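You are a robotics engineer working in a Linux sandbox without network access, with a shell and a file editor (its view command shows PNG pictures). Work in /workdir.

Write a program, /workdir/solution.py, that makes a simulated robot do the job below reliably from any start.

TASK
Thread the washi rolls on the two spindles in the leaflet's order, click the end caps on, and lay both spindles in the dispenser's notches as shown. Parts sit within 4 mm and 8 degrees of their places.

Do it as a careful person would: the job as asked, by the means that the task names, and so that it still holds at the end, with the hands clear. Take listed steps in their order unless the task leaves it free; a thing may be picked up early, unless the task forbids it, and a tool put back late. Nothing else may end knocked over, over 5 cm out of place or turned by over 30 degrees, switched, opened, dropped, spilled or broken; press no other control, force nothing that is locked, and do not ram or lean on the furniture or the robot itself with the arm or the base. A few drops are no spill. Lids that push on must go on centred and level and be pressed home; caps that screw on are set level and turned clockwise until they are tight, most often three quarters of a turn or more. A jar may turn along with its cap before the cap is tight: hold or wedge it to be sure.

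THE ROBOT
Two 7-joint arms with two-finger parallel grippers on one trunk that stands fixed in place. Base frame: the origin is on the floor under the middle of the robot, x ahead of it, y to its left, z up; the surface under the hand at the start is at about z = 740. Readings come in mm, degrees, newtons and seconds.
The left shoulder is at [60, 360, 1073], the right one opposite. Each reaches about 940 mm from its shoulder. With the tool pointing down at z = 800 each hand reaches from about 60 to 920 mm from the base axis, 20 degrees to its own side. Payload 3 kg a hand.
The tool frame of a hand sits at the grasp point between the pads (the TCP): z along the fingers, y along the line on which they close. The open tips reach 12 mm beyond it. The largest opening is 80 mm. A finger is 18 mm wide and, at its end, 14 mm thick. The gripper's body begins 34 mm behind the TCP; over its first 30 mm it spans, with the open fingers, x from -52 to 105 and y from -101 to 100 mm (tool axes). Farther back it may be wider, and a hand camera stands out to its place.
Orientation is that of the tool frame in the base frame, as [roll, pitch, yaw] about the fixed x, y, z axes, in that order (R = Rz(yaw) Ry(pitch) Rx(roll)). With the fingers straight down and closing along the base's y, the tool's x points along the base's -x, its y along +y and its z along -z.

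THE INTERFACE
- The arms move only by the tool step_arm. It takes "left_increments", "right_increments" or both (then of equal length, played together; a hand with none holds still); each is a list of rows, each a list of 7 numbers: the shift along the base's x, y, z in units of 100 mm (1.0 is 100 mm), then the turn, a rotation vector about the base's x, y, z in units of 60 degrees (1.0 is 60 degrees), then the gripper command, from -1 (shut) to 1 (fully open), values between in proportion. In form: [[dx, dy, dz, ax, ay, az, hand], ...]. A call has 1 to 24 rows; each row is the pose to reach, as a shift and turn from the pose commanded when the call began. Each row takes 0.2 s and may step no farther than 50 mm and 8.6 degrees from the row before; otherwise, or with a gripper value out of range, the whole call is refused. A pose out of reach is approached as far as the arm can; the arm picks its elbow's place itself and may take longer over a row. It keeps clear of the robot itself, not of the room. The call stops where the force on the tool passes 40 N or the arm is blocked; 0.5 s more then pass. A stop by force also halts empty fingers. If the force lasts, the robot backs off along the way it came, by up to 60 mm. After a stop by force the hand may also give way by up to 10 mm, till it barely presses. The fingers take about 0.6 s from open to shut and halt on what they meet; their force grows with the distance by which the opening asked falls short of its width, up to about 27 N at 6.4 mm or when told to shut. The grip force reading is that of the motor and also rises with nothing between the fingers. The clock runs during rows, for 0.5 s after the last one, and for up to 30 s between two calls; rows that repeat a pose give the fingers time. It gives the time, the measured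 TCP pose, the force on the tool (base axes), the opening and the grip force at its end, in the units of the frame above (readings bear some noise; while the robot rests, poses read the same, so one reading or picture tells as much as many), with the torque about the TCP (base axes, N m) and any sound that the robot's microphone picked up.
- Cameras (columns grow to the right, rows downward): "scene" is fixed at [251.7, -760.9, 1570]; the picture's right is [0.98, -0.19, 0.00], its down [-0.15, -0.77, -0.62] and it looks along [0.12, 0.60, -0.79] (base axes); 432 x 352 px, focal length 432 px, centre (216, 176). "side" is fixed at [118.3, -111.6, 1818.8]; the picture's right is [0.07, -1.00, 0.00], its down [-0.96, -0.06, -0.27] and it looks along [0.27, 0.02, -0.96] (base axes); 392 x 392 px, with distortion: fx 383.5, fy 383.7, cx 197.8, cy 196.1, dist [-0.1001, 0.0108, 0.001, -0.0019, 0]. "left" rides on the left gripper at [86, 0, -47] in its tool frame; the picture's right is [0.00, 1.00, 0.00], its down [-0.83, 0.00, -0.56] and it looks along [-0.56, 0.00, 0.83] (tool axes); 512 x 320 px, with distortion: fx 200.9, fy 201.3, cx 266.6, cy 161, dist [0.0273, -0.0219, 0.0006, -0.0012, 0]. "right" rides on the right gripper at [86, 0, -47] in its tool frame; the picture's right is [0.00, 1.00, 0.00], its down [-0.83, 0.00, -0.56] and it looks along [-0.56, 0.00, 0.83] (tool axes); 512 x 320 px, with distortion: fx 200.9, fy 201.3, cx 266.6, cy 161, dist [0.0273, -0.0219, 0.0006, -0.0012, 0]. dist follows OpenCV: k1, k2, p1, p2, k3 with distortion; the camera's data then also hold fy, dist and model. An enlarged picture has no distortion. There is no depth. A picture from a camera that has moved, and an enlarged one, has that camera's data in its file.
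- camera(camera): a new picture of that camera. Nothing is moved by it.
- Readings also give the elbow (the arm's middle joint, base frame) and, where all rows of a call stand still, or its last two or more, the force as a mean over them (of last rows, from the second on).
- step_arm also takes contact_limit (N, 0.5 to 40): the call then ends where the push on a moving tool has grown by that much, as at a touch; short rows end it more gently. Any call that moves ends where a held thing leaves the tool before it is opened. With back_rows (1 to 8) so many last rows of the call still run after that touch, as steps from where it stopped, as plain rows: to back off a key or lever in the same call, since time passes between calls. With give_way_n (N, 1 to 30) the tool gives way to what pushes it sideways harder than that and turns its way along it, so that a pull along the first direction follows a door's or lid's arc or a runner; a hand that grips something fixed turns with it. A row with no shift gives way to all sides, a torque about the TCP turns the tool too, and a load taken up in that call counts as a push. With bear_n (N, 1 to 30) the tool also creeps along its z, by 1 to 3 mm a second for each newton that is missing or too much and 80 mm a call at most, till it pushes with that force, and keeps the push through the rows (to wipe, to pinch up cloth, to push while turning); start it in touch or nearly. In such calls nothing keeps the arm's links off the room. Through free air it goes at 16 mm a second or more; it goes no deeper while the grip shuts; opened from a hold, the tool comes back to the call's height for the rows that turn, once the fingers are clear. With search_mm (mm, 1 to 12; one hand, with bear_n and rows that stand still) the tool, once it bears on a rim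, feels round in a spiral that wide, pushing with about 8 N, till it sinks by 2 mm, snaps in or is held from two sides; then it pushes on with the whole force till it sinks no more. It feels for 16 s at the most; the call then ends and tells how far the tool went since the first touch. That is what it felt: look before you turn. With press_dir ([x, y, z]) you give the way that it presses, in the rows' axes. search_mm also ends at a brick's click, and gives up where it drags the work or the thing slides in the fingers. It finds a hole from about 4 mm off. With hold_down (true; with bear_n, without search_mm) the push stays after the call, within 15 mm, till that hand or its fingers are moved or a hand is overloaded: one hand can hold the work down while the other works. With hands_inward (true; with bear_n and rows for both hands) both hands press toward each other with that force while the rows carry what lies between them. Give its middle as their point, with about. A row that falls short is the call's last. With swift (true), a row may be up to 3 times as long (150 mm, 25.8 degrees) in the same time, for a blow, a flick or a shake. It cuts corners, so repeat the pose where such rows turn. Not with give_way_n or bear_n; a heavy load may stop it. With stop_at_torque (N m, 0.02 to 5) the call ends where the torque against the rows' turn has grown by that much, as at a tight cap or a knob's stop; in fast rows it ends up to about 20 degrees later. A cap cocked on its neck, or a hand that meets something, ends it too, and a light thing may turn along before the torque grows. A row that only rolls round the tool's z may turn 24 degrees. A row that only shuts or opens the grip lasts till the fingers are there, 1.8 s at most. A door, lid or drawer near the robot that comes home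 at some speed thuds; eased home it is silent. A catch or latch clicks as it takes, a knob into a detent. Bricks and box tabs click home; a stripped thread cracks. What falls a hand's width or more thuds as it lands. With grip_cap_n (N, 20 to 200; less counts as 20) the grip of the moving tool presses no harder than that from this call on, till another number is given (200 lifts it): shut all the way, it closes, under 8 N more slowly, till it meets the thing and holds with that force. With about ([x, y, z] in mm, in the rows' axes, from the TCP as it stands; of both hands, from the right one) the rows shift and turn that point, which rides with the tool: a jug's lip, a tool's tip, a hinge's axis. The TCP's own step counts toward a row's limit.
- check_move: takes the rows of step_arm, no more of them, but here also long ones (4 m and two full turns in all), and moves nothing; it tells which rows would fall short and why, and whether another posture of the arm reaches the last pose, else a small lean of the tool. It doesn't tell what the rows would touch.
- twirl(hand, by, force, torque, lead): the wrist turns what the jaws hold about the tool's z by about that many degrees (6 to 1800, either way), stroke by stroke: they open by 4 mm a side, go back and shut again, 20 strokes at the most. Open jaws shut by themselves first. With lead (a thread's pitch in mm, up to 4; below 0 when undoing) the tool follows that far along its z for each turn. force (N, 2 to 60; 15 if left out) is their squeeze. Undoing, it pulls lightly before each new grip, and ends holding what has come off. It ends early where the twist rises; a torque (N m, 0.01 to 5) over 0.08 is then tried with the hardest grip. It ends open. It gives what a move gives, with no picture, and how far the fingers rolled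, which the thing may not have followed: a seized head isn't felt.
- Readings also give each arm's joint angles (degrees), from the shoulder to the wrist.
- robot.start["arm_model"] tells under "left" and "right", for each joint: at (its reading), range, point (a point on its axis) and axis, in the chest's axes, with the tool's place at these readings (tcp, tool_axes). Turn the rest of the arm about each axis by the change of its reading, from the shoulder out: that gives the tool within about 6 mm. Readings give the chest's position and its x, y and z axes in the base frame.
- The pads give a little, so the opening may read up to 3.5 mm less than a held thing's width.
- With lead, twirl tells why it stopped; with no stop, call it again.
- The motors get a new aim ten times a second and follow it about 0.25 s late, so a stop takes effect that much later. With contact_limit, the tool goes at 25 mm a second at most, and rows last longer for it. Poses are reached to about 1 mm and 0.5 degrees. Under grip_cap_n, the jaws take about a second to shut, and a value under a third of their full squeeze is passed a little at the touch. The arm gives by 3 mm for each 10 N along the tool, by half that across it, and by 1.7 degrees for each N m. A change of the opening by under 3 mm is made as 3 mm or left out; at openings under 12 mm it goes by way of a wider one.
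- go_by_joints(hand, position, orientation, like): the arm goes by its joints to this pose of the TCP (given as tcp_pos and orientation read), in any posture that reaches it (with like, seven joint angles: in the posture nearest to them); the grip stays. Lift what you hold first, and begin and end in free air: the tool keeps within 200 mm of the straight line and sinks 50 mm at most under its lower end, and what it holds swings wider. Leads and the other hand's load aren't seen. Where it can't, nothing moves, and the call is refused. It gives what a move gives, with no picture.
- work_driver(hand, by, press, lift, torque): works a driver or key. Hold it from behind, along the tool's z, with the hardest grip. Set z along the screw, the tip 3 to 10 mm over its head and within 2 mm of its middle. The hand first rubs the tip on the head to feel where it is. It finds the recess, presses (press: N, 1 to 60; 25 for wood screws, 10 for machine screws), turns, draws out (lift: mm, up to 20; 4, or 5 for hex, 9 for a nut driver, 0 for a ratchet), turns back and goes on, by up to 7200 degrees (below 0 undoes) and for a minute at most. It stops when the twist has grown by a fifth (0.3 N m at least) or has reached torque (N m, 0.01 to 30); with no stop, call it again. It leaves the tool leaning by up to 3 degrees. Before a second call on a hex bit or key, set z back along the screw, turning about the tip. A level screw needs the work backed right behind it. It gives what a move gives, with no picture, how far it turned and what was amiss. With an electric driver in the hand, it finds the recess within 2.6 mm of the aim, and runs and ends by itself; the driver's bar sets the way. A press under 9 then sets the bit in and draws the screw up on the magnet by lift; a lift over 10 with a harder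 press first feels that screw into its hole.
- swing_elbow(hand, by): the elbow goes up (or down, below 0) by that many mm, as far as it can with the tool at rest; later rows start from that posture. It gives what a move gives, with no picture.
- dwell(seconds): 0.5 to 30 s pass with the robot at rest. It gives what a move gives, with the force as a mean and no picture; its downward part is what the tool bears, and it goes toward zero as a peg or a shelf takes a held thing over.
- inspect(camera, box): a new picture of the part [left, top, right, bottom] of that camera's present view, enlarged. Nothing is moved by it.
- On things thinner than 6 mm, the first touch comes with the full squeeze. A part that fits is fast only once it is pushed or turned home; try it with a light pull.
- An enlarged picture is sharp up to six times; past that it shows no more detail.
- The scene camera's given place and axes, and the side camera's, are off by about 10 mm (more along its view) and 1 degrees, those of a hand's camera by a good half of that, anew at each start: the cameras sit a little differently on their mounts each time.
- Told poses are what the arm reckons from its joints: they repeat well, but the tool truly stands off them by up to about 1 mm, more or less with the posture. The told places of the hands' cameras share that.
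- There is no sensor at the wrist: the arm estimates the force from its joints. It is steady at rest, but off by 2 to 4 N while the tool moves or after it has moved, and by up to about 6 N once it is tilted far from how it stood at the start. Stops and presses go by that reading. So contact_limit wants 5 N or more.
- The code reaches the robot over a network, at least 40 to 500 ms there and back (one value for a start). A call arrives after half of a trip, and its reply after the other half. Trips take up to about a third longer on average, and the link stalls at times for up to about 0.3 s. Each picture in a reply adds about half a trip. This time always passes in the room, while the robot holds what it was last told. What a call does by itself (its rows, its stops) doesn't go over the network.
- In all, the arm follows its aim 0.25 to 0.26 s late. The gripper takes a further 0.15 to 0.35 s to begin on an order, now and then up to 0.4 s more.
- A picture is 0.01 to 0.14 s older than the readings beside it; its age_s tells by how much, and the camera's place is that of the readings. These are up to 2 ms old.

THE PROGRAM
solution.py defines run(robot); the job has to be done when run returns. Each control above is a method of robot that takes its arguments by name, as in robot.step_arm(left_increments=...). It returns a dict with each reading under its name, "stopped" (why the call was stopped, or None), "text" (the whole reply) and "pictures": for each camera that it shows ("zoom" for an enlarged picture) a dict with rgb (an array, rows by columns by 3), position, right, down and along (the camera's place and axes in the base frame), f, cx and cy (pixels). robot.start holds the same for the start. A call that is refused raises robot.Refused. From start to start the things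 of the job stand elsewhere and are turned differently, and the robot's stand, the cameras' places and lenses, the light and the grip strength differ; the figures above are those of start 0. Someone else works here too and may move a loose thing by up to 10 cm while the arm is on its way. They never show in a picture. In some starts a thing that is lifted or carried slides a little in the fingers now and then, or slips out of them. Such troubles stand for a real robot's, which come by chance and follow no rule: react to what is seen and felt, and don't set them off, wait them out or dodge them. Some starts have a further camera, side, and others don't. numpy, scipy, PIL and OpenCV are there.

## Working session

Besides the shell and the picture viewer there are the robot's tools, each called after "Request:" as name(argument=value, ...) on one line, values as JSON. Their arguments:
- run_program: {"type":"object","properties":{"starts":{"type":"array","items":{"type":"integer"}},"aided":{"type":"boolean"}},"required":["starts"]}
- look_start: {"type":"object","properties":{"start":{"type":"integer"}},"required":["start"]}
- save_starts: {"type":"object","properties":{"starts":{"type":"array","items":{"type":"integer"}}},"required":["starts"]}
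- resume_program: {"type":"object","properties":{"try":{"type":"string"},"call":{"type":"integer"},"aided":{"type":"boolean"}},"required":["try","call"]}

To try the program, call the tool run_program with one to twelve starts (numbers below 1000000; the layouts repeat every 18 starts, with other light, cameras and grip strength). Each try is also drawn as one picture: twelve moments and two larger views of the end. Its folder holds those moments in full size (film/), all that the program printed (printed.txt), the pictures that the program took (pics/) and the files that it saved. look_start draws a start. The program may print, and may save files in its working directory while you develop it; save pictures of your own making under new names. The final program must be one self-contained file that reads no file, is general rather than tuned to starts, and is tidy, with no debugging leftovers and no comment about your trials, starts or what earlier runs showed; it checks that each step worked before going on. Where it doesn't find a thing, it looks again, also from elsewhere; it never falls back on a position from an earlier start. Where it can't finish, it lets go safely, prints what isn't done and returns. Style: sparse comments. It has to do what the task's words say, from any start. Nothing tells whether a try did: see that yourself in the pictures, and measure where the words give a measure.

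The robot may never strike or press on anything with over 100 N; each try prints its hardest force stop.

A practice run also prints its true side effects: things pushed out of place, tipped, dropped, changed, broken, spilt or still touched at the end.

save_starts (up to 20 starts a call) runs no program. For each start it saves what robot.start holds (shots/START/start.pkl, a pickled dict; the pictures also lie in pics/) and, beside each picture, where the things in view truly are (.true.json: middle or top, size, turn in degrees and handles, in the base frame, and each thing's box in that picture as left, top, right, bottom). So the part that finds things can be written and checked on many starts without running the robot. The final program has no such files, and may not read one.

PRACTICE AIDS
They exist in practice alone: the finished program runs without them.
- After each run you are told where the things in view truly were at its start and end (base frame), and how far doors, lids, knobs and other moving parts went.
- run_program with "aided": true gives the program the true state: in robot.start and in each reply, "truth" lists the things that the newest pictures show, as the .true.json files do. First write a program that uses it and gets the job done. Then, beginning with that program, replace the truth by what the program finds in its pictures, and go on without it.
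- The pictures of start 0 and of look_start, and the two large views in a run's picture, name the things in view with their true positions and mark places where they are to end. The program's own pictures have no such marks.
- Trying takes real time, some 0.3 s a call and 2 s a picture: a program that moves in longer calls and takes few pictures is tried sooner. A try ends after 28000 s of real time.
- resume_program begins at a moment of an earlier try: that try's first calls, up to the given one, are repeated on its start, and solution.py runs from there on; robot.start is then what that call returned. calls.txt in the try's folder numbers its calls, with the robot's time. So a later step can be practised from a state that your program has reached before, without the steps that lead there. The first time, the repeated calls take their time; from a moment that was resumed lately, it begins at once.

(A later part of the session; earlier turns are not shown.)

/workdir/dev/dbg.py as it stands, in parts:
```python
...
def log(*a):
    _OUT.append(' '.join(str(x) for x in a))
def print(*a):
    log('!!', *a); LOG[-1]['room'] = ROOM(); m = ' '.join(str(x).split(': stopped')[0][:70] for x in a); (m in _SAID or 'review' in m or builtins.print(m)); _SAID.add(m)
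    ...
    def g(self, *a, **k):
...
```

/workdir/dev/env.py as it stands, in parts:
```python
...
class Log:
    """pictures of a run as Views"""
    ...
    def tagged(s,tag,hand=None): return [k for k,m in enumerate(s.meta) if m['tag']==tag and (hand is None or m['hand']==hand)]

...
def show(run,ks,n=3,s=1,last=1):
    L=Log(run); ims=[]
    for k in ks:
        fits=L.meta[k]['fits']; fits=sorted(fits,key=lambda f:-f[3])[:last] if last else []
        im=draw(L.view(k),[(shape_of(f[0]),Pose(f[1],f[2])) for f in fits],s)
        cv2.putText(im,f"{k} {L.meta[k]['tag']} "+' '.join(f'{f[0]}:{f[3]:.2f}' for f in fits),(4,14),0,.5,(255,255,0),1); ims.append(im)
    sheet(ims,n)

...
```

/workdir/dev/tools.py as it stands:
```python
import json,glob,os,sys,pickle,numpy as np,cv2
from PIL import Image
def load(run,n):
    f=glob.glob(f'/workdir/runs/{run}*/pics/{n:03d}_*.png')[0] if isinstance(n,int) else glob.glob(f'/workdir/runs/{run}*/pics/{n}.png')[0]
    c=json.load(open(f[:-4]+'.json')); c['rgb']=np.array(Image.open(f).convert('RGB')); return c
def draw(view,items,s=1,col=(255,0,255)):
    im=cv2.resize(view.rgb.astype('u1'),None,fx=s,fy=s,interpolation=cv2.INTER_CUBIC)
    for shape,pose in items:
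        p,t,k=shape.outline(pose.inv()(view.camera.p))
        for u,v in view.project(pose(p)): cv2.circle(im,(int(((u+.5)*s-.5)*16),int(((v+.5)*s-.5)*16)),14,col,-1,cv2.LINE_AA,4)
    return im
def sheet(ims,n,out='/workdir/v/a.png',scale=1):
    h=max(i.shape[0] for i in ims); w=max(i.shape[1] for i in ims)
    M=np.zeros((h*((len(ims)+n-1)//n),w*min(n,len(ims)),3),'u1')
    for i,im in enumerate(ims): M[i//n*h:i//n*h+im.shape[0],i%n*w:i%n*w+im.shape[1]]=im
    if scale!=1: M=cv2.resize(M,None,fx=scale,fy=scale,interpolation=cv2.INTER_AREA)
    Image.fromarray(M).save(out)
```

Request:
run_program(starts=[3,4,5,6,7,8,9,10])

```text
start 3: the program ran to its end; ended at 674 s after 532 calls; force stops 0; side effects: none; picture: runs/011_start3/film.png
truly, at the start (base frame, mm): washi tape dispenser middle [683.0, -52.0, 790.0], turned 26.0 degrees; wooden spindle middle [456.0, 134.0, 807.0], turned 55.0 degrees; red washi roll middle [523.0, 309.0, 756.0], turned 118.0 degrees; orange washi roll middle [763.0, -351.0, 756.0], turned 54.0 degrees; yellow washi roll middle [468.0, 10.0, 756.0], turned -5.0 degrees; green washi roll middle [616.0, 144.0, 756.0], turned -134.0 degrees; teal washi roll middle [540.0, 136.0, 756.0], turned -144.0 degrees; wooden spindle middle [489.0, -162.0, 807.0], turned -33.0 degrees; blue washi roll middle [676.0, -461.0, 756.0], turned -169.0 degrees; purple washi roll middle [550.0, 11.0, 756.0], turned 49.0 degrees; pink washi roll middle [721.0, -262.0, 756.0], turned 1.0 degrees; brown washi roll middle [483.0, -87.0, 756.0], turned -177.0 degrees; black washi roll middle [497.0, -240.0, 756.0], turned 41.0 degrees; white end cap middle [709.0, 115.0, 754.0], turned 106.0 degrees; white end cap middle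 [631.0, -238.0, 754.0], turned -104.0 degrees; washi dispenser project board middle [595.0, -62.0, 750.0], turned -88.0 degrees
truly, at the end (base frame, mm): washi tape dispenser middle [684.0, -54.0, 790.0], turned 27.0 degrees; wooden spindle middle [700.0, -87.0, 795.0], turned -63.0 degrees; red washi roll middle [670.0, -102.0, 794.0], turned -63.0 degrees; orange washi roll middle [684.0, -95.0, 794.0], turned -63.0 degrees; yellow washi roll middle [697.0, -88.0, 794.0], turned -63.0 degrees; green washi roll middle [711.0, -81.0, 794.0], turned 117.0 degrees; teal washi roll middle [724.0, -74.0, 794.0], turned 117.0 degrees; wooden spindle middle [665.0, -16.0, 819.0], turned -63.0 degrees; blue washi roll middle [635.0, -31.0, 818.0], turned 117.0 degrees; purple washi roll middle [649.0, -25.0, 818.0], turned -63.0 degrees; pink washi roll middle [663.0, -17.0, 818.0], turned -63.0 degrees; brown washi roll middle [677.0, -11.0, 818.0], turned 117.0 degrees; black washi roll middle [690.0, -4.0, 818.0], turned -63.0 degrees; white end cap middle [736.0, -69.0, 795.0], turned -63.0 degrees; white end cap middle [701.0, 2.0, 819.0], turned 117.0 degrees; yellow stamped t-shirt middle [690.0, -783.0, 770.0], its own corners (two of the hem, then the upper outer ends) [[655.0, -772.0, 742.0], [664.0, -714.0, 742.0], [646.0, -751.0, 763.0], [724.0, -783.0, 741.0]], the middle of its top edge [723.0, -720.0, 742.0], 21% lying open
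the green roll isn't where it was
wall 919 cpu 37 pics 223

start 4: the program ran to its end; ended at 752 s after 502 calls; force stops 0; side effects: none; picture: runs/011_start4/film.png
truly, at the start (base frame, mm): washi tape dispenser middle [777.0, -67.0, 790.0], turned -180.0 degrees; wooden spindle middle [662.0, 163.0, 807.0], turned 116.0 degrees; red washi roll middle [801.0, 64.0, 756.0], turned 83.0 degrees; orange washi roll middle [546.0, -158.0, 755.0], turned 132.0 degrees; yellow washi roll middle [824.0, 199.0, 756.0], turned 118.0 degrees; green washi roll middle [847.0, 266.0, 756.0], turned 93.0 degrees; teal washi roll middle [780.0, 343.0, 756.0], turned -69.0 degrees; wooden spindle middle [836.0, -183.0, 807.0], turned -176.0 degrees; blue washi roll middle [631.0, -196.0, 756.0], turned 65.0 degrees; purple washi roll middle [566.0, 222.0, 756.0], turned 11.0 degrees; pink washi roll middle [703.0, -382.0, 756.0], turned -56.0 degrees; brown washi roll middle [709.0, -240.0, 756.0], turned 94.0 degrees; black washi roll middle [586.0, -410.0, 756.0], turned -132.0 degrees; white end cap middle [665.0, 349.0, 754.0], turned -28.0 degrees; white end cap middle [857.0, -296.0, 754.0], turned 7.0 degrees; washi dispenser project board middle [705.0, -50.0, 750.0], turned -89.0 degrees
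truly, at the end (base frame, mm): washi tape dispenser middle [777.0, -67.0, 790.0], turned -180.0 degrees; wooden spindle middle [777.0, -29.0, 795.0], turned 90.0 degrees; red washi roll middle [811.0, -29.0, 794.0], turned 90.0 degrees; orange washi roll middle [796.0, -29.0, 794.0], turned 90.0 degrees; yellow washi roll middle [780.0, -29.0, 794.0], turned 90.0 degrees; green washi roll middle [765.0, -30.0, 794.0], turned 90.0 degrees; teal washi roll middle [750.0, -30.0, 794.0], turned -90.0 degrees; wooden spindle middle [777.0, -111.0, 819.0], turned -90.0 degrees; blue washi roll middle [811.0, -111.0, 818.0], turned 90.0 degrees; purple washi roll middle [796.0, -111.0, 818.0], turned 90.0 degrees; pink washi roll middle [781.0, -110.0, 818.0], turned 91.0 degrees; brown washi roll middle [766.0, -111.0, 818.0], turned 91.0 degrees; black washi roll middle [751.0, -110.0, 818.0], turned -89.0 degrees; white end cap middle [736.0, -30.0, 795.0], turned -90.0 degrees; white end cap middle [737.0, -111.0, 819.0], turned 90.0 degrees; yellow stamped t-shirt middle [789.0, -733.0, 770.0], its own corners (two of the hem, then the upper outer ends) [[754.0, -722.0, 742.0], [764.0, -664.0, 742.0], [745.0, -701.0, 763.0], [824.0, -733.0, 741.0]], the middle of its top edge [822.0, -670.0, 742.0], 21% lying open
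wall 924 cpu 41 pics 205

start 5: the program ran to its end; ended at 245 s after 172 calls; force stops 0; side effects: none; picture: runs/011_start5/film.png
truly, at the start (base frame, mm): washi tape dispenser middle [514.0, 150.0, 790.0], turned -90.0 degrees; wooden spindle middle [533.0, 254.0, 807.0], turned 83.0 degrees; red washi roll middle [424.0, 410.0, 756.0], turned -83.0 degrees; orange washi roll middle [547.0, -248.0, 756.0], turned 34.0 degrees; yellow washi roll middle [638.0, 364.0, 756.0], turned 160.0 degrees; green washi roll middle [452.0, 312.0, 756.0], turned 170.0 degrees; teal washi roll middle [338.0, 343.0, 756.0], turned 90.0 degrees; wooden spindle middle [395.0, 122.0, 807.0], turned 40.0 degrees; blue washi roll middle [393.0, -80.0, 756.0], turned -48.0 degrees; purple washi roll middle [630.0, 259.0, 756.0], turned -96.0 degrees; pink washi roll middle [628.0, 7.0, 756.0], turned 47.0 degrees; brown washi roll middle [356.0, 42.0, 756.0], turned -174.0 degrees; black washi roll middle [644.0, -155.0, 756.0], turned -167.0 degrees; white end cap middle [347.0, 463.0, 754.0], turned -112.0 degrees; white end cap middle [365.0, -169.0, 754.0], turned -101.0 degrees; washi dispenser project board middle [497.0, 150.0, 750.0], turned -90.0 degrees
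truly, at the end (base frame, mm): washi tape dispenser middle [514.0, 150.0, 790.0], turned -90.0 degrees; wooden spindle middle [461.0, 263.0, 819.0], turned 113.0 degrees; red washi roll middle [424.0, 410.0, 756.0], turned -83.0 degrees; orange washi roll middle [547.0, -248.0, 756.0], turned 34.0 degrees; yellow washi roll middle [638.0, 364.0, 756.0], turned 160.0 degrees; green washi roll middle [452.0, 312.0, 756.0], turned 170.0 degrees; teal washi roll middle [338.0, 343.0, 756.0], turned 90.0 degrees; wooden spindle middle [395.0, 122.0, 807.0], turned 40.0 degrees; blue washi roll middle [393.0, -80.0, 756.0], turned -48.0 degrees; purple washi roll middle [630.0, 259.0, 756.0], turned -96.0 degrees; pink washi roll middle [628.0, 7.0, 756.0], turned 47.0 degrees; brown washi roll middle [356.0, 42.0, 756.0], turned -174.0 degrees; black washi roll middle [644.0, -155.0, 756.0], turned -167.0 degrees; white end cap middle [347.0, 463.0, 754.0], turned -112.0 degrees; white end cap middle [365.0, -169.0, 754.0], turned -101.0 degrees; yellow stamped t-shirt middle [589.0, -533.0, 770.0], its own corners (two of the hem, then the upper outer ends) [[555.0, -522.0, 742.0], [564.0, -464.0, 742.0], [545.0, -501.0, 763.0], [624.0, -533.0, 741.0]], the middle of its top edge [623.0, -470.0, 742.0], 21% lying open
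the socket isn't where it was
there is no room at the spindle
Stopped: too many tries. Not done: standing a spindle in its socket; s
wall 237 cpu 34 pics 95

start 6: the program ran to its end; ended at 713 s after 496 calls; force stops 0; side effects: none; picture: runs/011_start6/film.png
truly, at the start (base frame, mm): washi tape dispenser middle [520.0, 70.0, 790.0], turned -90.0 degrees; wooden spindle middle [358.0, 220.0, 807.0], turned 115.0 degrees; red washi roll middle [470.0, 460.0, 756.0], turned 118.0 degrees; orange washi roll middle [441.0, -327.0, 756.0], turned 76.0 degrees; yellow washi roll middle [345.0, 48.0, 756.0], turned 163.0 degrees; green washi roll middle [625.0, 181.0, 756.0], turned -128.0 degrees; teal washi roll middle [380.0, 139.0, 756.0], turned 102.0 degrees; wooden spindle middle [367.0, -191.0, 807.0], turned 20.0 degrees; blue washi roll middle [646.0, 0.0, 756.0], turned 20.0 degrees; purple washi roll middle [395.0, 348.0, 756.0], turned -133.0 degrees; pink washi roll middle [627.0, -253.0, 756.0], turned -134.0 degrees; brown washi roll middle [600.0, -150.0, 756.0], turned 53.0 degrees; black washi roll middle [577.0, -38.0, 756.0], turned -17.0 degrees; white end cap middle [500.0, 336.0, 754.0], turned -89.0 degrees; white end cap middle [558.0, -249.0, 754.0], turned 83.0 degrees; washi dispenser leaflet middle [828.0, -2.0, 873.0], turned -79.0 degrees
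truly, at the end (base frame, mm): washi tape dispenser middle [520.0, 70.0, 790.0], turned -90.0 degrees; wooden spindle middle [484.0, 70.0, 795.0], turned 180.0 degrees; red washi roll middle [484.0, 104.0, 794.0], turned 180.0 degrees; orange washi roll middle [483.0, 89.0, 794.0], turned 180.0 degrees; yellow washi roll middle [483.0, 73.0, 794.0], turned 180.0 degrees; green washi roll middle [484.0, 58.0, 794.0], turned 180.0 degrees; teal washi roll middle [484.0, 43.0, 794.0], turned 180.0 degrees; wooden spindle middle [563.0, 69.0, 819.0], turned 180.0 degrees; blue washi roll middle [564.0, 103.0, 818.0], turned 180.0 degrees; purple washi roll middle [564.0, 88.0, 818.0], turned 180.0 degrees; pink washi roll middle [563.0, 73.0, 818.0], turned 0.0 degrees; brown washi roll middle [563.0, 56.0, 818.0], turned -180.0 degrees; black washi roll middle [564.0, 41.0, 818.0], turned 0.0 degrees; white end cap middle [484.0, 29.0, 795.0], turned 0.0 degrees; white end cap middle [563.0, 29.0, 819.0], turned 180.0 degrees; yellow stamped t-shirt middle [590.0, -633.0, 770.0], its own corners (two of the hem, then the upper outer ends) [[555.0, -622.0, 742.0], [564.0, -564.0, 742.0], [546.0, -601.0, 763.0], [624.0, -633.0, 741.0]], the middle of its top edge [623.0, -570.0, 742.0], 21% lying open
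wall 925 cpu 36 pics 207

start 7: the program ran to its end; ended at 707 s after 528 calls; force stops 0; side effects: none; picture: runs/011_start7/film.png
truly, at the start (base frame, mm): washi tape dispenser middle [507.0, 100.0, 790.0], turned -89.0 degrees; wooden spindle middle [354.0, 255.0, 807.0], turned -1.0 degrees; red washi roll middle [584.0, 249.0, 756.0], turned 62.0 degrees; orange washi roll middle [347.0, 61.0, 756.0], turned -91.0 degrees; yellow washi roll middle [562.0, 481.0, 756.0], turned 103.0 degrees; green washi roll middle [457.0, 473.0, 756.0], turned 44.0 degrees; teal washi roll middle [345.0, 376.0, 756.0], turned 152.0 degrees; wooden spindle middle [609.0, -258.0, 807.0], turned -44.0 degrees; blue washi roll middle [387.0, -85.0, 756.0], turned -60.0 degrees; purple washi roll middle [527.0, 328.0, 756.0], turned 120.0 degrees; pink washi roll middle [522.0, -284.0, 756.0], turned -32.0 degrees; brown washi roll middle [385.0, -218.0, 756.0], turned -101.0 degrees; black washi roll middle [447.0, -302.0, 756.0], turned 61.0 degrees; white end cap middle [645.0, 431.0, 753.0], turned 98.0 degrees; white end cap middle [647.0, -129.0, 754.0], turned 179.0 degrees; washi dispenser leaflet middle [809.0, 36.0, 873.0], turned -84.0 degrees
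truly, at the end (base frame, mm): washi tape dispenser middle [509.0, 100.0, 790.0], turned -89.0 degrees; wooden spindle middle [472.0, 99.0, 795.0], turned 1.0 degrees; red washi roll middle [472.0, 132.0, 794.0], turned 1.0 degrees; orange washi roll middle [472.0, 117.0, 794.0], turned 1.0 degrees; yellow washi roll middle [472.0, 102.0, 794.0], turned -180.0 degrees; green washi roll middle [473.0, 86.0, 794.0], turned 0.0 degrees; teal washi roll middle [473.0, 71.0, 794.0], turned -179.0 degrees; wooden spindle middle [551.0, 100.0, 819.0], turned 0.0 degrees; blue washi roll middle [551.0, 133.0, 818.0], turned 0.0 degrees; purple washi roll middle [551.0, 118.0, 818.0], turned -180.0 degrees; pink washi roll middle [551.0, 103.0, 818.0], turned 0.0 degrees; brown washi roll middle [551.0, 87.0, 818.0], turned 1.0 degrees; black washi roll middle [551.0, 72.0, 818.0], turned -179.0 degrees; white end cap middle [473.0, 58.0, 795.0], turned 1.0 degrees; white end cap middle [551.0, 59.0, 819.0], turned -180.0 degrees; yellow stamped t-shirt middle [590.0, -633.0, 770.0], its own corners (two of the hem, then the upper outer ends) [[555.0, -622.0, 742.0], [564.0, -564.0, 742.0], [546.0, -601.0, 763.0], [624.0, -633.0, 741.0]], the middle of its top edge [623.0, -570.0, 742.0], 21% lying open
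the cap left the fingers
the blue roll isn't where it was
wall 889 cpu 41 pics 225

start 8: the program ran to its end; ended at 702 s after 500 calls; force stops 0; side effects: none; picture: runs/011_start8/film.png
truly, at the start (base frame, mm): washi tape dispenser middle [470.0, 29.0, 790.0], turned -89.0 degrees; wooden spindle middle [316.0, 342.0, 807.0], turned -161.0 degrees; red washi roll middle [379.0, 275.0, 756.0], turned -69.0 degrees; orange washi roll middle [562.0, -155.0, 756.0], turned -130.0 degrees; yellow washi roll middle [343.0, 126.0, 756.0], turned -130.0 degrees; green washi roll middle [417.0, 391.0, 756.0], turned 67.0 degrees; teal washi roll middle [297.0, 226.0, 756.0], turned 51.0 degrees; wooden spindle middle [448.0, -376.0, 807.0], turned 131.0 degrees; blue washi roll middle [294.0, -63.0, 755.0], turned 154.0 degrees; purple washi roll middle [524.0, 139.0, 756.0], turned -34.0 degrees; pink washi roll middle [304.0, -230.0, 756.0], turned 14.0 degrees; brown washi roll middle [466.0, -305.0, 756.0], turned -65.0 degrees; black washi roll middle [421.0, -161.0, 756.0], turned -54.0 degrees; white end cap middle [598.0, 151.0, 754.0], turned -27.0 degrees; white end cap middle [562.0, -241.0, 754.0], turned 26.0 degrees; washi dispenser leaflet middle [761.0, 3.0, 873.0], turned -84.0 degrees
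truly, at the end (base frame, mm): washi tape dispenser middle [471.0, 29.0, 790.0], turned -89.0 degrees; wooden spindle middle [434.0, 28.0, 795.0], turned -179.0 degrees; red washi roll middle [434.0, 62.0, 794.0], turned 1.0 degrees; orange washi roll middle [434.0, 47.0, 794.0], turned 1.0 degrees; yellow washi roll middle [434.0, 31.0, 794.0], turned -179.0 degrees; green washi roll middle [434.0, 16.0, 794.0], turned 1.0 degrees; teal washi roll middle [435.0, 1.0, 794.0], turned 1.0 degrees; wooden spindle middle [514.0, 29.0, 819.0], turned -179.0 degrees; blue washi roll middle [513.0, 63.0, 818.0], turned 1.0 degrees; purple washi roll middle [513.0, 48.0, 818.0], turned 1.0 degrees; pink washi roll middle [513.0, 33.0, 818.0], turned -179.0 degrees; brown washi roll middle [514.0, 18.0, 818.0], turned 1.0 degrees; black washi roll middle [514.0, 3.0, 818.0], turned -180.0 degrees; white end cap middle [435.0, -12.0, 795.0], turned 1.0 degrees; white end cap middle [514.0, -11.0, 819.0], turned -179.0 degrees; yellow stamped t-shirt middle [540.0, -683.0, 770.0], its own corners (two of the hem, then the upper outer ends) [[505.0, -672.0, 742.0], [514.0, -614.0, 742.0], [496.0, -651.0, 763.0], [574.0, -683.0, 741.0]], the middle of its top edge [573.0, -620.0, 742.0], 21% lying open
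the orange roll isn't where it was
wall 873 cpu 46 pics 208

start 9: the program ran to its end; ended at 788 s after 492 calls; force stops 0; side effects: none; picture: runs/011_start9/film.png
truly, at the start (base frame, mm): washi tape dispenser middle [568.0, -30.0, 790.0], turned -90.0 degrees; wooden spindle middle [536.0, 126.0, 807.0], turned -18.0 degrees; red washi roll middle [677.0, 307.0, 756.0], turned -16.0 degrees; orange washi roll middle [491.0, -254.0, 756.0], turned 89.0 degrees; yellow washi roll middle [599.0, 212.0, 756.0], turned 25.0 degrees; green washi roll middle [396.0, 198.0, 756.0], turned -172.0 degrees; teal washi roll middle [625.0, 87.0, 756.0], turned -118.0 degrees; wooden spindle middle [470.0, -184.0, 807.0], turned -35.0 degrees; blue washi roll middle [685.0, -127.0, 756.0], turned 14.0 degrees; purple washi roll middle [400.0, 67.0, 756.0], turned 132.0 degrees; pink washi roll middle [440.0, -352.0, 756.0], turned 141.0 degrees; brown washi roll middle [602.0, -311.0, 756.0], turned 119.0 degrees; black washi roll middle [418.0, -70.0, 756.0], turned -42.0 degrees; white end cap middle [546.0, 385.0, 754.0], turned -166.0 degrees; white end cap middle [582.0, -455.0, 752.0], turned 175.0 degrees; washi dispenser project board middle [551.0, -30.0, 750.0], turned -90.0 degrees
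truly, at the end (base frame, mm): washi tape dispenser middle [568.0, -30.0, 790.0], turned -90.0 degrees; wooden spindle middle [532.0, -30.0, 795.0], turned 0.0 degrees; red washi roll middle [532.0, 4.0, 794.0], turned 0.0 degrees; orange washi roll middle [532.0, -11.0, 794.0], turned -180.0 degrees; yellow washi roll middle [531.0, -27.0, 794.0], turned 0.0 degrees; green washi roll middle [532.0, -42.0, 794.0], turned -180.0 degrees; teal washi roll middle [532.0, -57.0, 794.0], turned 0.0 degrees; wooden spindle middle [611.0, -31.0, 819.0], turned 0.0 degrees; blue washi roll middle [611.0, 3.0, 818.0], turned -180.0 degrees; purple washi roll middle [611.0, -12.0, 818.0], turned -180.0 degrees; pink washi roll middle [611.0, -27.0, 818.0], turned -180.0 degrees; brown washi roll middle [611.0, -42.0, 818.0], turned -180.0 degrees; black washi roll middle [611.0, -57.0, 818.0], turned 0.0 degrees; white end cap middle [532.0, -71.0, 795.0], turned -180.0 degrees; white end cap middle [611.0, -71.0, 819.0], turned 0.0 degrees; yellow stamped t-shirt middle [639.0, -733.0, 770.0], its own corners (two of the hem, then the upper outer ends) [[604.0, -722.0, 742.0], [614.0, -664.0, 742.0], [595.0, -701.0, 763.0], [674.0, -733.0, 741.0]], the middle of its top edge [672.0, -670.0, 742.0], 21% lying open
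wall 971 cpu 29 pics 205

start 10: the program ran to its end; ended at 738 s after 504 calls; force stops 0; side effects: none; picture: runs/011_start10/film.png
truly, at the start (base frame, mm): washi tape dispenser middle [461.0, -99.0, 790.0], turned -87.0 degrees; wooden spindle middle [373.0, 164.0, 807.0], turned 156.0 degrees; red washi roll middle [303.0, 62.0, 756.0], turned -158.0 degrees; orange washi roll middle [592.0, -185.0, 756.0], turned -153.0 degrees; yellow washi roll middle [473.0, 127.0, 756.0], turned -68.0 degrees; green washi roll middle [452.0, 263.0, 756.0], turned -163.0 degrees; teal washi roll middle [551.0, 264.0, 756.0], turned -14.0 degrees; wooden spindle middle [371.0, -290.0, 807.0], turned -80.0 degrees; blue washi roll middle [307.0, -328.0, 756.0], turned -44.0 degrees; purple washi roll middle [309.0, 266.0, 756.0], turned -24.0 degrees; pink washi roll middle [502.0, -250.0, 756.0], turned 37.0 degrees; brown washi roll middle [427.0, -493.0, 756.0], turned 107.0 degrees; black washi roll middle [317.0, -161.0, 756.0], turned 172.0 degrees; white end cap middle [580.0, 147.0, 754.0], turned -67.0 degrees; white end cap middle [364.0, -396.0, 754.0], turned 15.0 degrees; washi dispenser project board middle [445.0, -100.0, 750.0], turned -87.0 degrees
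truly, at the end (base frame, mm): washi tape dispenser middle [462.0, -99.0, 790.0], turned -87.0 degrees; wooden spindle middle [425.0, -102.0, 795.0], turned -177.0 degrees; red washi roll middle [423.0, -68.0, 794.0], turned 3.0 degrees; orange washi roll middle [424.0, -83.0, 794.0], turned 3.0 degrees; yellow washi roll middle [425.0, -98.0, 794.0], turned 3.0 degrees; green washi roll middle [426.0, -113.0, 794.0], turned -177.0 degrees; teal washi roll middle [426.0, -129.0, 794.0], turned 3.0 degrees; wooden spindle middle [504.0, -97.0, 819.0], turned 3.0 degrees; blue washi roll middle [502.0, -64.0, 818.0], turned 3.0 degrees; purple washi roll middle [503.0, -79.0, 818.0], turned 6.0 degrees; pink washi roll middle [504.0, -94.0, 818.0], turned -177.0 degrees; brown washi roll middle [505.0, -109.0, 818.0], turned -176.0 degrees; black washi roll middle [506.0, -124.0, 818.0], turned -176.0 degrees; white end cap middle [427.0, -142.0, 795.0], turned 3.0 degrees; white end cap middle [507.0, -138.0, 819.0], turned -177.0 degrees; yellow stamped t-shirt middle [540.0, -783.0, 770.0], its own corners (two of the hem, then the upper outer ends) [[505.0, -772.0, 742.0], [514.0, -714.0, 742.0], [496.0, -751.0, 763.0], [574.0, -783.0, 741.0]], the middle of its top edge [573.0, -720.0, 742.0], 21% lying open
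wall 947 cpu 40 pics 210
```

```bash
cd /workdir/runs/011_start5; n=$(grep -n "^> stand" log.txt | head -1 | cut -d: -f1); tail -n +$n log.txt | grep -v "fit review\|tape" | cut -c1-140 | head -58; cd /workdir/dev; python3 - <<'E'
exec(open('env.py').read())
L=Log('011_start5'); ks=[k for k in L.tagged('measure') if L.meta[k]['fits'] and L.meta[k]['fits'][0][0]=='SOCKET']
show('011_start5',ks[:4],2,1)
E
```

```text
> stand spindle
  < move spindle cost 1.4 left side 140 pitch 10 cpu0.2
> take spindle
   #79 r t103 [560.0, -315.1, 1059.8] [-180, 0, -180] Fz-1.4 w80.0 J[12, -7, -7, 128, -1, 58, 5]  
   #80 l t107 [531.9, 253.9, 896.7] [-180, -10, 140] Fz-3.0 w41.9 J[8, 9, 5, 134, -6, 45, -21]  
      fit measure pic51 SPINDLE [531.6 254.3 748.5] ax[-0.1  0.1 57.3] d[ 0.2  0.4 -0.3] s=0.68
   #83 l t111 [531.5, 254.1, 859.8] [180, -10, 140] Fz-2.6 w41.9 J[8, 13, 5, 134, -8, 41, -19]  
      fit measure pic52 SPINDLE [531.5 254.2 748.3] ax[-0.1  0.1 57.3] d[-0.1 -0.1 -0.3] s=0.70
   #85 l t113 [531.6, 254.4, 836.9] [180, -10, 140] Fz-1.5 w41.9 J[8, 17, 4, 134, -9, 38, -18]  
   #86 l t115 [531.6, 254.4, 837.1] [-180, -10, 140] Fz-1.2 w26.9 J[8, 17, 4, 134, -9, 38, -18]  
   #87 l t116 [531.3, 254.4, 856.7] [180, -10, 140] Fz-3.5 w26.9 J[8, 14, 5, 134, -8, 40, -19]  
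   #88 l t118 [531.4, 254.2, 972.7] [180, -10, 140] Fz0.2 w26.9 J[8, 1, 6, 131, -5, 56, -22]  
   #89 l t119 [450.8, 265.7, 971.4] [180, -10, 170] Fz-3.4 w26.9 J[7, -11, 6, 145, 2, 55, 1]  
      fit measure_load pic53 SPINDLE [450.7 266.4 882.3] ax[-0.4 -0.7 57.3] d[-0.4  0.8 -0.3] s=0.77
      fit measure pic54 SOCKET [450.5 265.  748.6] ax[ 0.   0.  57.3] d[-0.1 -0.3 -0.3] s=0.62
   #92 l t126 [451.0, 265.5, 852.7] [-180, -10, 170] Fz-2.4 w26.9 J[7, 4, 6, 149, 0, 35, 2]  
      fit measure_load pic55 SPINDLE [450.4 265.4 763.6] ax[ 0.  -0.3 57.3] d[-0.1 -0.1 -0. ] s=0.61
      fit measure pic56 SOCKET [450.2 264.9 748.7] ax[ 0.   0.1 57.3] d[-0.4 -0.2  0. ] s=0.37
      fit measure pic56 SOCKET [460.2 263.9 748.7] ax[ 0.1  0.  57.3] d[ 2.7 -1.2  0. ] s=0.41
      fit measure pic56 SOCKET [450.5 272.2 748.6] ax[ 0.   0.1 57.3] d[-0.1  0.1 -0. ] s=0.07
      fit measure pic56 SOCKET [445.7 264.6 748.7] ax[ 0.1  0.1 57.3] d[ 2.2 -0.4  0.1] s=0.16
      fit measure pic56 SOCKET [450.3 257.8 748.6] ax[ 0.   0.1 57.3] d[-0.3 -0.2 -0. ] s=0.05
   #95 l t128 [460.6, 264.3, 853.0] [-179, -10, 170] Fz-2.3 w26.9 J[6, 6, 6, 147, 1, 36, 1]  
   #96 l t129 [461.2, 264.5, 848.8] [-179, -10, 170] Fz-1.6 w26.9 J[6, 6, 6, 147, 1, 36, 1] stopped in row 3 (left hand): TOUCH 
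      fit measure_load pic57 SPINDLE [459.3 263.9 759.7] ax[ 1.1  0.1 57.3] d[-0.9  0.2  0. ] s=0.61
   #98 l t130 [459.9, 263.9, 852.7] [-179, -9, 170] Fz-2.8 w26.9 J[7, 5, 6, 148, 1, 35, 2]  
      fit measure_load pic58 SPINDLE [459.6 263.1 764. ] ax[-0.1  0.1 57.3] d[-0.1 -0.2  0.4] s=0.62
      fit measure pic59 SOCKET [462.8 263.4 748.7] ax[ 0.1  0.1 57.3] d[ 2.7 -0.5  0.1] s=0.12
      fit measure pic59 SOCKET [470.5 262.7 748.7] ax[ 0.1  0.  57.3] d[ 3.3 -1.1  0. ] s=0.34
      fit measure pic59 SOCKET [460.4 272.3 748.7] ax[ 0.1 -0.  57.3] d[0.2 1.5 0. ] s=0.16
      fit measure pic59 SOCKET [450.2 265.1 748.6] ax[ 0.1  0.2 57.3] d[-3.   1.2 -0.1] s=0.35
      fit measure pic59 SOCKET [460.2 255.9 748.7] ax[ 0.   0.1 57.3] d[ 0. -1. -0.] s=0.07
!! the socket isn't where it was
   #101 l t133 [459.9, 263.9, 852.8] [-179, -9, 170] Fz-2.3 w36.8 J[7, 5, 6, 148, 1, 35, 2]  
   #102 l t135 [459.8, 263.7, 972.5] [-179, -9, 170] Fz-2.5 w36.8 J[7, -10, 6, 144, 2, 54, 0]  
   #103 l t137 [466.8, 268.3, 971.7] [180, -10, -138] Fz-2.8 w36.8 J[2, -10, 7, 145, 11, 51, 43]  
      fit confirm pic60 SPINDLE [461.5 265.3 749.1] ax[-0.8 -1.2 57.3] d[1.3 1.5 0.5] s=0.31
   #105 l t141 [462.1, 256.0, 971.6] [180, -10, 111] Fz-3.4 w36.8 J[11, -11, 5, 146, -8, 51, -45]  
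      fit confirm pic61 SPINDLE [460.6 262.  749. ] ax[-0.5  1.3 57.3] d[ 0.4 -1.9  0.3] s=0.30
   #107 l t144 [620.0, 239.3, 1003.9] [180, -30, -180] Fz-2.7 w36.8 J[8, 26, 2, 88, 4, 94, 10]  
      fit identify pic63 ROLL [416.5 275.  749.1] ax[-0.  -0.  57.3] d[-1.3  1.8 -0. ] s=0.07
   #110 l t147 [546.3, 144.8, 1004.1] [180, -30, 125] Fz-1.9 w36.8 J[17, 17, 12, 103, -16, 87, -20]  
   #112 l t150 [550.2, 348.5, 1004.0] [-180, -30, -180] Fz-2.0 w36.8 J[2, 12, -1, 110, 0, 87, 0]  
      fit identify pic66 ROLL [446.8 227.3 749. ] ax[-0.1  0.1 57.3] d[ 1.9 -1.  -0. ] s=0.16
      fit identify pic66 CAP [444.8 227.7 749. ] ax[-0.1  0.  57.3] d[-0.1 -0.6 -0.1] s=0.32
      fit find_wood pic66 SPINDLE [457.9 264.9 749.6] ax[-0.4  0.5 57.3] d[ 1.1 -0.9  0.6] s=0.44
      fit find_wood pic66 SPINDLE [354.3  43.6 749. ] ax[-0.2 -0.  57.3] d[ 0.9  0.  -0.1] s=0.26
      fit find_wood pic66 SPINDLE [640.5 365.9 749.1] ax[ 0.   0.  57.3] d[ 0.  -0.5  0. ] s=0.14
      fit find_wood pic66 SPINDLE [331.9 165.3 749.1] ax[ 0.1 -0.  57.3] d[-1.1  1.8  0. ] s=0.14
      fit find_wood pic66 SPINDLE [331.7  70.5 749.1] ax[ 0.1  0.1 57.3] d[-1.6 -3.   0. ] s=0.21
      fallen SPINDLE views3 mid[452.1 263.1 824.3] ax[17.6 -5.3 54.3] merit 0.68
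   #115 l t154 [457.8, 267.9, 971.5] [-180, -10, -139] Fz-2.0 w36.8 J[6, -12, 4, 147, 11, 51, 43]  
   #117 l t158 [453.8, 255.8, 971.6] [-180, -10, 111] Fz-2.2 w36.8 J[15, -12, 2, 147, -9, 51, -45]  
      fit recover pic68 SPINDLE [442.3 269.3 764.5] ax[12.  -4.8 55.8] d[ 8.1  0.7 -4.4] s=0.14
      fit recover pic68 SPINDLE [470.1 256.8 877.8] ax[-14.    7.3 -55.1] d[-0.  -0.8 -1.9] s=0.09
      fit recover pic68 SPINDLE [443.8 268.4 771.6] ax[12.2 -4.4 55.8] d[ 7.5  0.5 -4. ] s=0.10
      fit recover pic68 SPINDLE [466.4 255.4 873.2] ax[-15.    6.6 -54.9] d[-1.6 -2.9  0.1] s=0.08
      fit recover pic68 SPINDLE [441.4 270.7 761.7] ax[12.5 -6.2 55.6] d[ 9.4  1.5 -0.6] s=0.13
```

View /workdir/v/a.png

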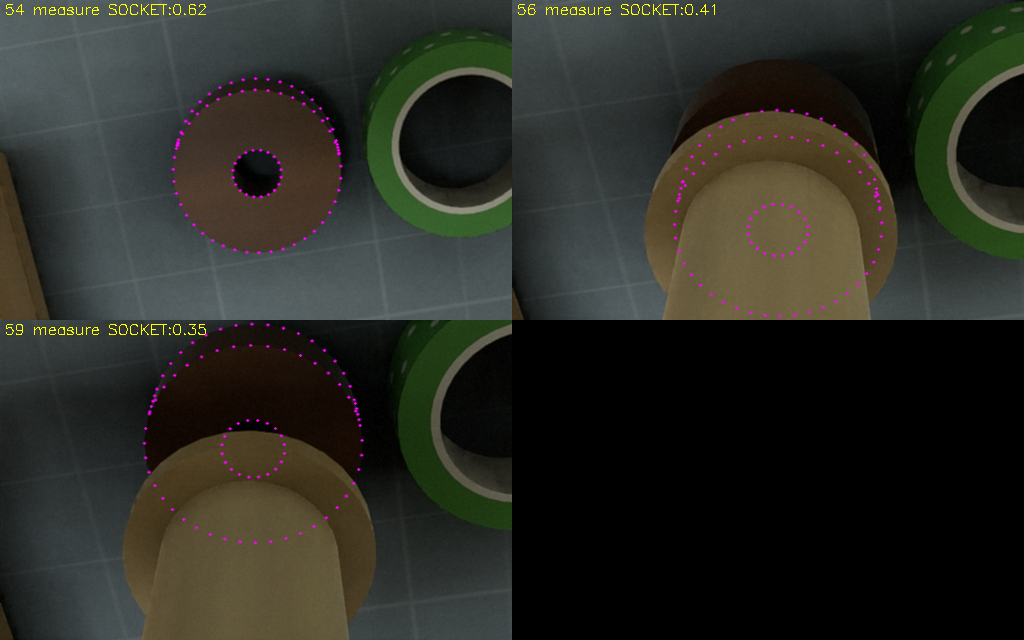

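```bash
cd /workdir/dev; cat > t_sc.py <<'E'
exec(open('env.py').read())
import collections,re
pat=sys.argv[1]
S=collections.defaultdict(list); tapes=[]
for d in sorted(glob.glob(f'/workdir/runs/{pat}*')):
    L=Log(os.path.basename(d))
    for k,m in enumerate(L.meta):
        if m['tag'] in('measure','measure_load','confirm') and m['fits']:
            f=max(m['fits'],key=lambda f:f[3]); S[m['tag'],f[0] if f[0][0]!='L' or f[0]=='L6' else 'Ln'].append((round(f[3],2),d.split('start')[-1],k,len(m['fits'])))
    for l in open(d+'/log.txt'):
        if g:=re.match(r'\s+tape \w* (\w+) (\S+) (\w+) (\S+)',l): tapes.append((round(float(g[4])-float(g[2]),2),g[1],g[3],d.split('start')[-1]))
for k,v in sorted(S.items()): v.sort(); print(k,len(v),'med',v[len(v)//2][0],' '.join(f'{a}@{b}/{c}x{n}' for a,b,c,n in v[:6]))
print(sorted(tapes)[:8])
E
python3 t_sc.py 011
```

```text
('confirm', 'CAP') 14 med 0.83 0.66@7/132x1 0.7@8/122x1 0.75@4/119x1 0.77@3/132x1 0.77@9/119x1 0.78@6/121x1
('confirm', 'L6') 21 med 0.79 0.67@7/224x1 0.71@6/205x1 0.71@6/206x1 0.72@4/203x1 0.74@4/189x1 0.74@4/204x1
('confirm', 'ROLL') 72 med 0.83 0.12@7/137x1 0.15@7/138x1 0.67@7/149x1 0.72@7/167x1 0.73@4/101x1 0.75@7/118x1
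('confirm', 'SPINDLE') 16 med 0.74 0.3@5/61x1 0.31@5/60x1 0.61@4/56x1 0.66@7/73x1 0.67@10/70x1 0.68@7/64x1
('measure', 'CAP') 30 med 0.9 0.81@7/121x1 0.81@7/126x1 0.85@4/113x1 0.85@7/125x1 0.87@7/188x1 0.88@4/167x1
('measure', 'DISPENSER') 44 med 0.81 0.67@4/200x1 0.69@4/186x1 0.7@6/202x1 0.72@7/220x1 0.75@6/200x1 0.75@7/218x1
('measure', 'L6') 70 med 0.73 0.4@7/195x5 0.41@8/178x5 0.45@4/175x5 0.48@7/133x5 0.48@9/175x5 0.5@10/180x5
('measure', 'Ln') 140 med 0.66 0.48@7/114x5 0.48@7/190x5 0.49@7/192x5 0.52@7/154x5 0.53@10/159x5 0.53@7/156x5
('measure', 'ROLL') 150 med 0.86 0.02@3/103x5 0.03@7/136x5 0.03@8/75x5 0.67@4/95x1 0.73@4/104x1 0.73@7/103x1
('measure', 'SOCKET') 33 med 0.58 0.35@10/63x5 0.35@5/59x5 0.4@10/68x5 0.41@5/56x5 0.42@10/66x5 0.42@4/54x5
('measure', 'SPINDLE') 65 med 0.72 0.6@7/80x1 0.61@4/49x1 0.62@4/50x1 0.62@7/58x1 0.63@4/70x1 0.63@4/72x1
('measure_load', 'CAP') 42 med 0.82 0.74@7/193x1 0.75@4/173x1 0.76@10/121x1 0.76@8/119x1 0.77@10/123x1 0.77@3/186x1
('measure_load', 'L6') 59 med 0.66 0.36@10/188x25 0.5@4/193x25 0.51@3/214x25 0.52@3/210x25 0.55@4/183x25 0.56@3/215x25
('measure_load', 'ROLL') 212 med 0.79 0.57@4/146x25 0.63@9/78x1 0.65@7/106x1 0.66@10/149x1 0.66@7/86x1 0.66@7/95x1
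('measure_load', 'SPINDLE') 49 med 0.72 0.54@4/53x25 0.54@4/55x25 0.61@5/55x1 0.61@5/57x1 0.62@5/58x1 0.63@4/51x1
[(0.05, 'orange', 'yellow', '8'), (0.08, 'orange', 'yellow', '8'), (0.08, 'purple', 'pink', '3'), (0.1, 'orange', 'yellow', '6'), (0.1, 'yellow', 'orange', '8'), (0.11, 'yellow', 'orange', '7'), (0.12, 'orange', 'yellow', '10'), (0.12, 'orange', 'yellow', '3')]
```

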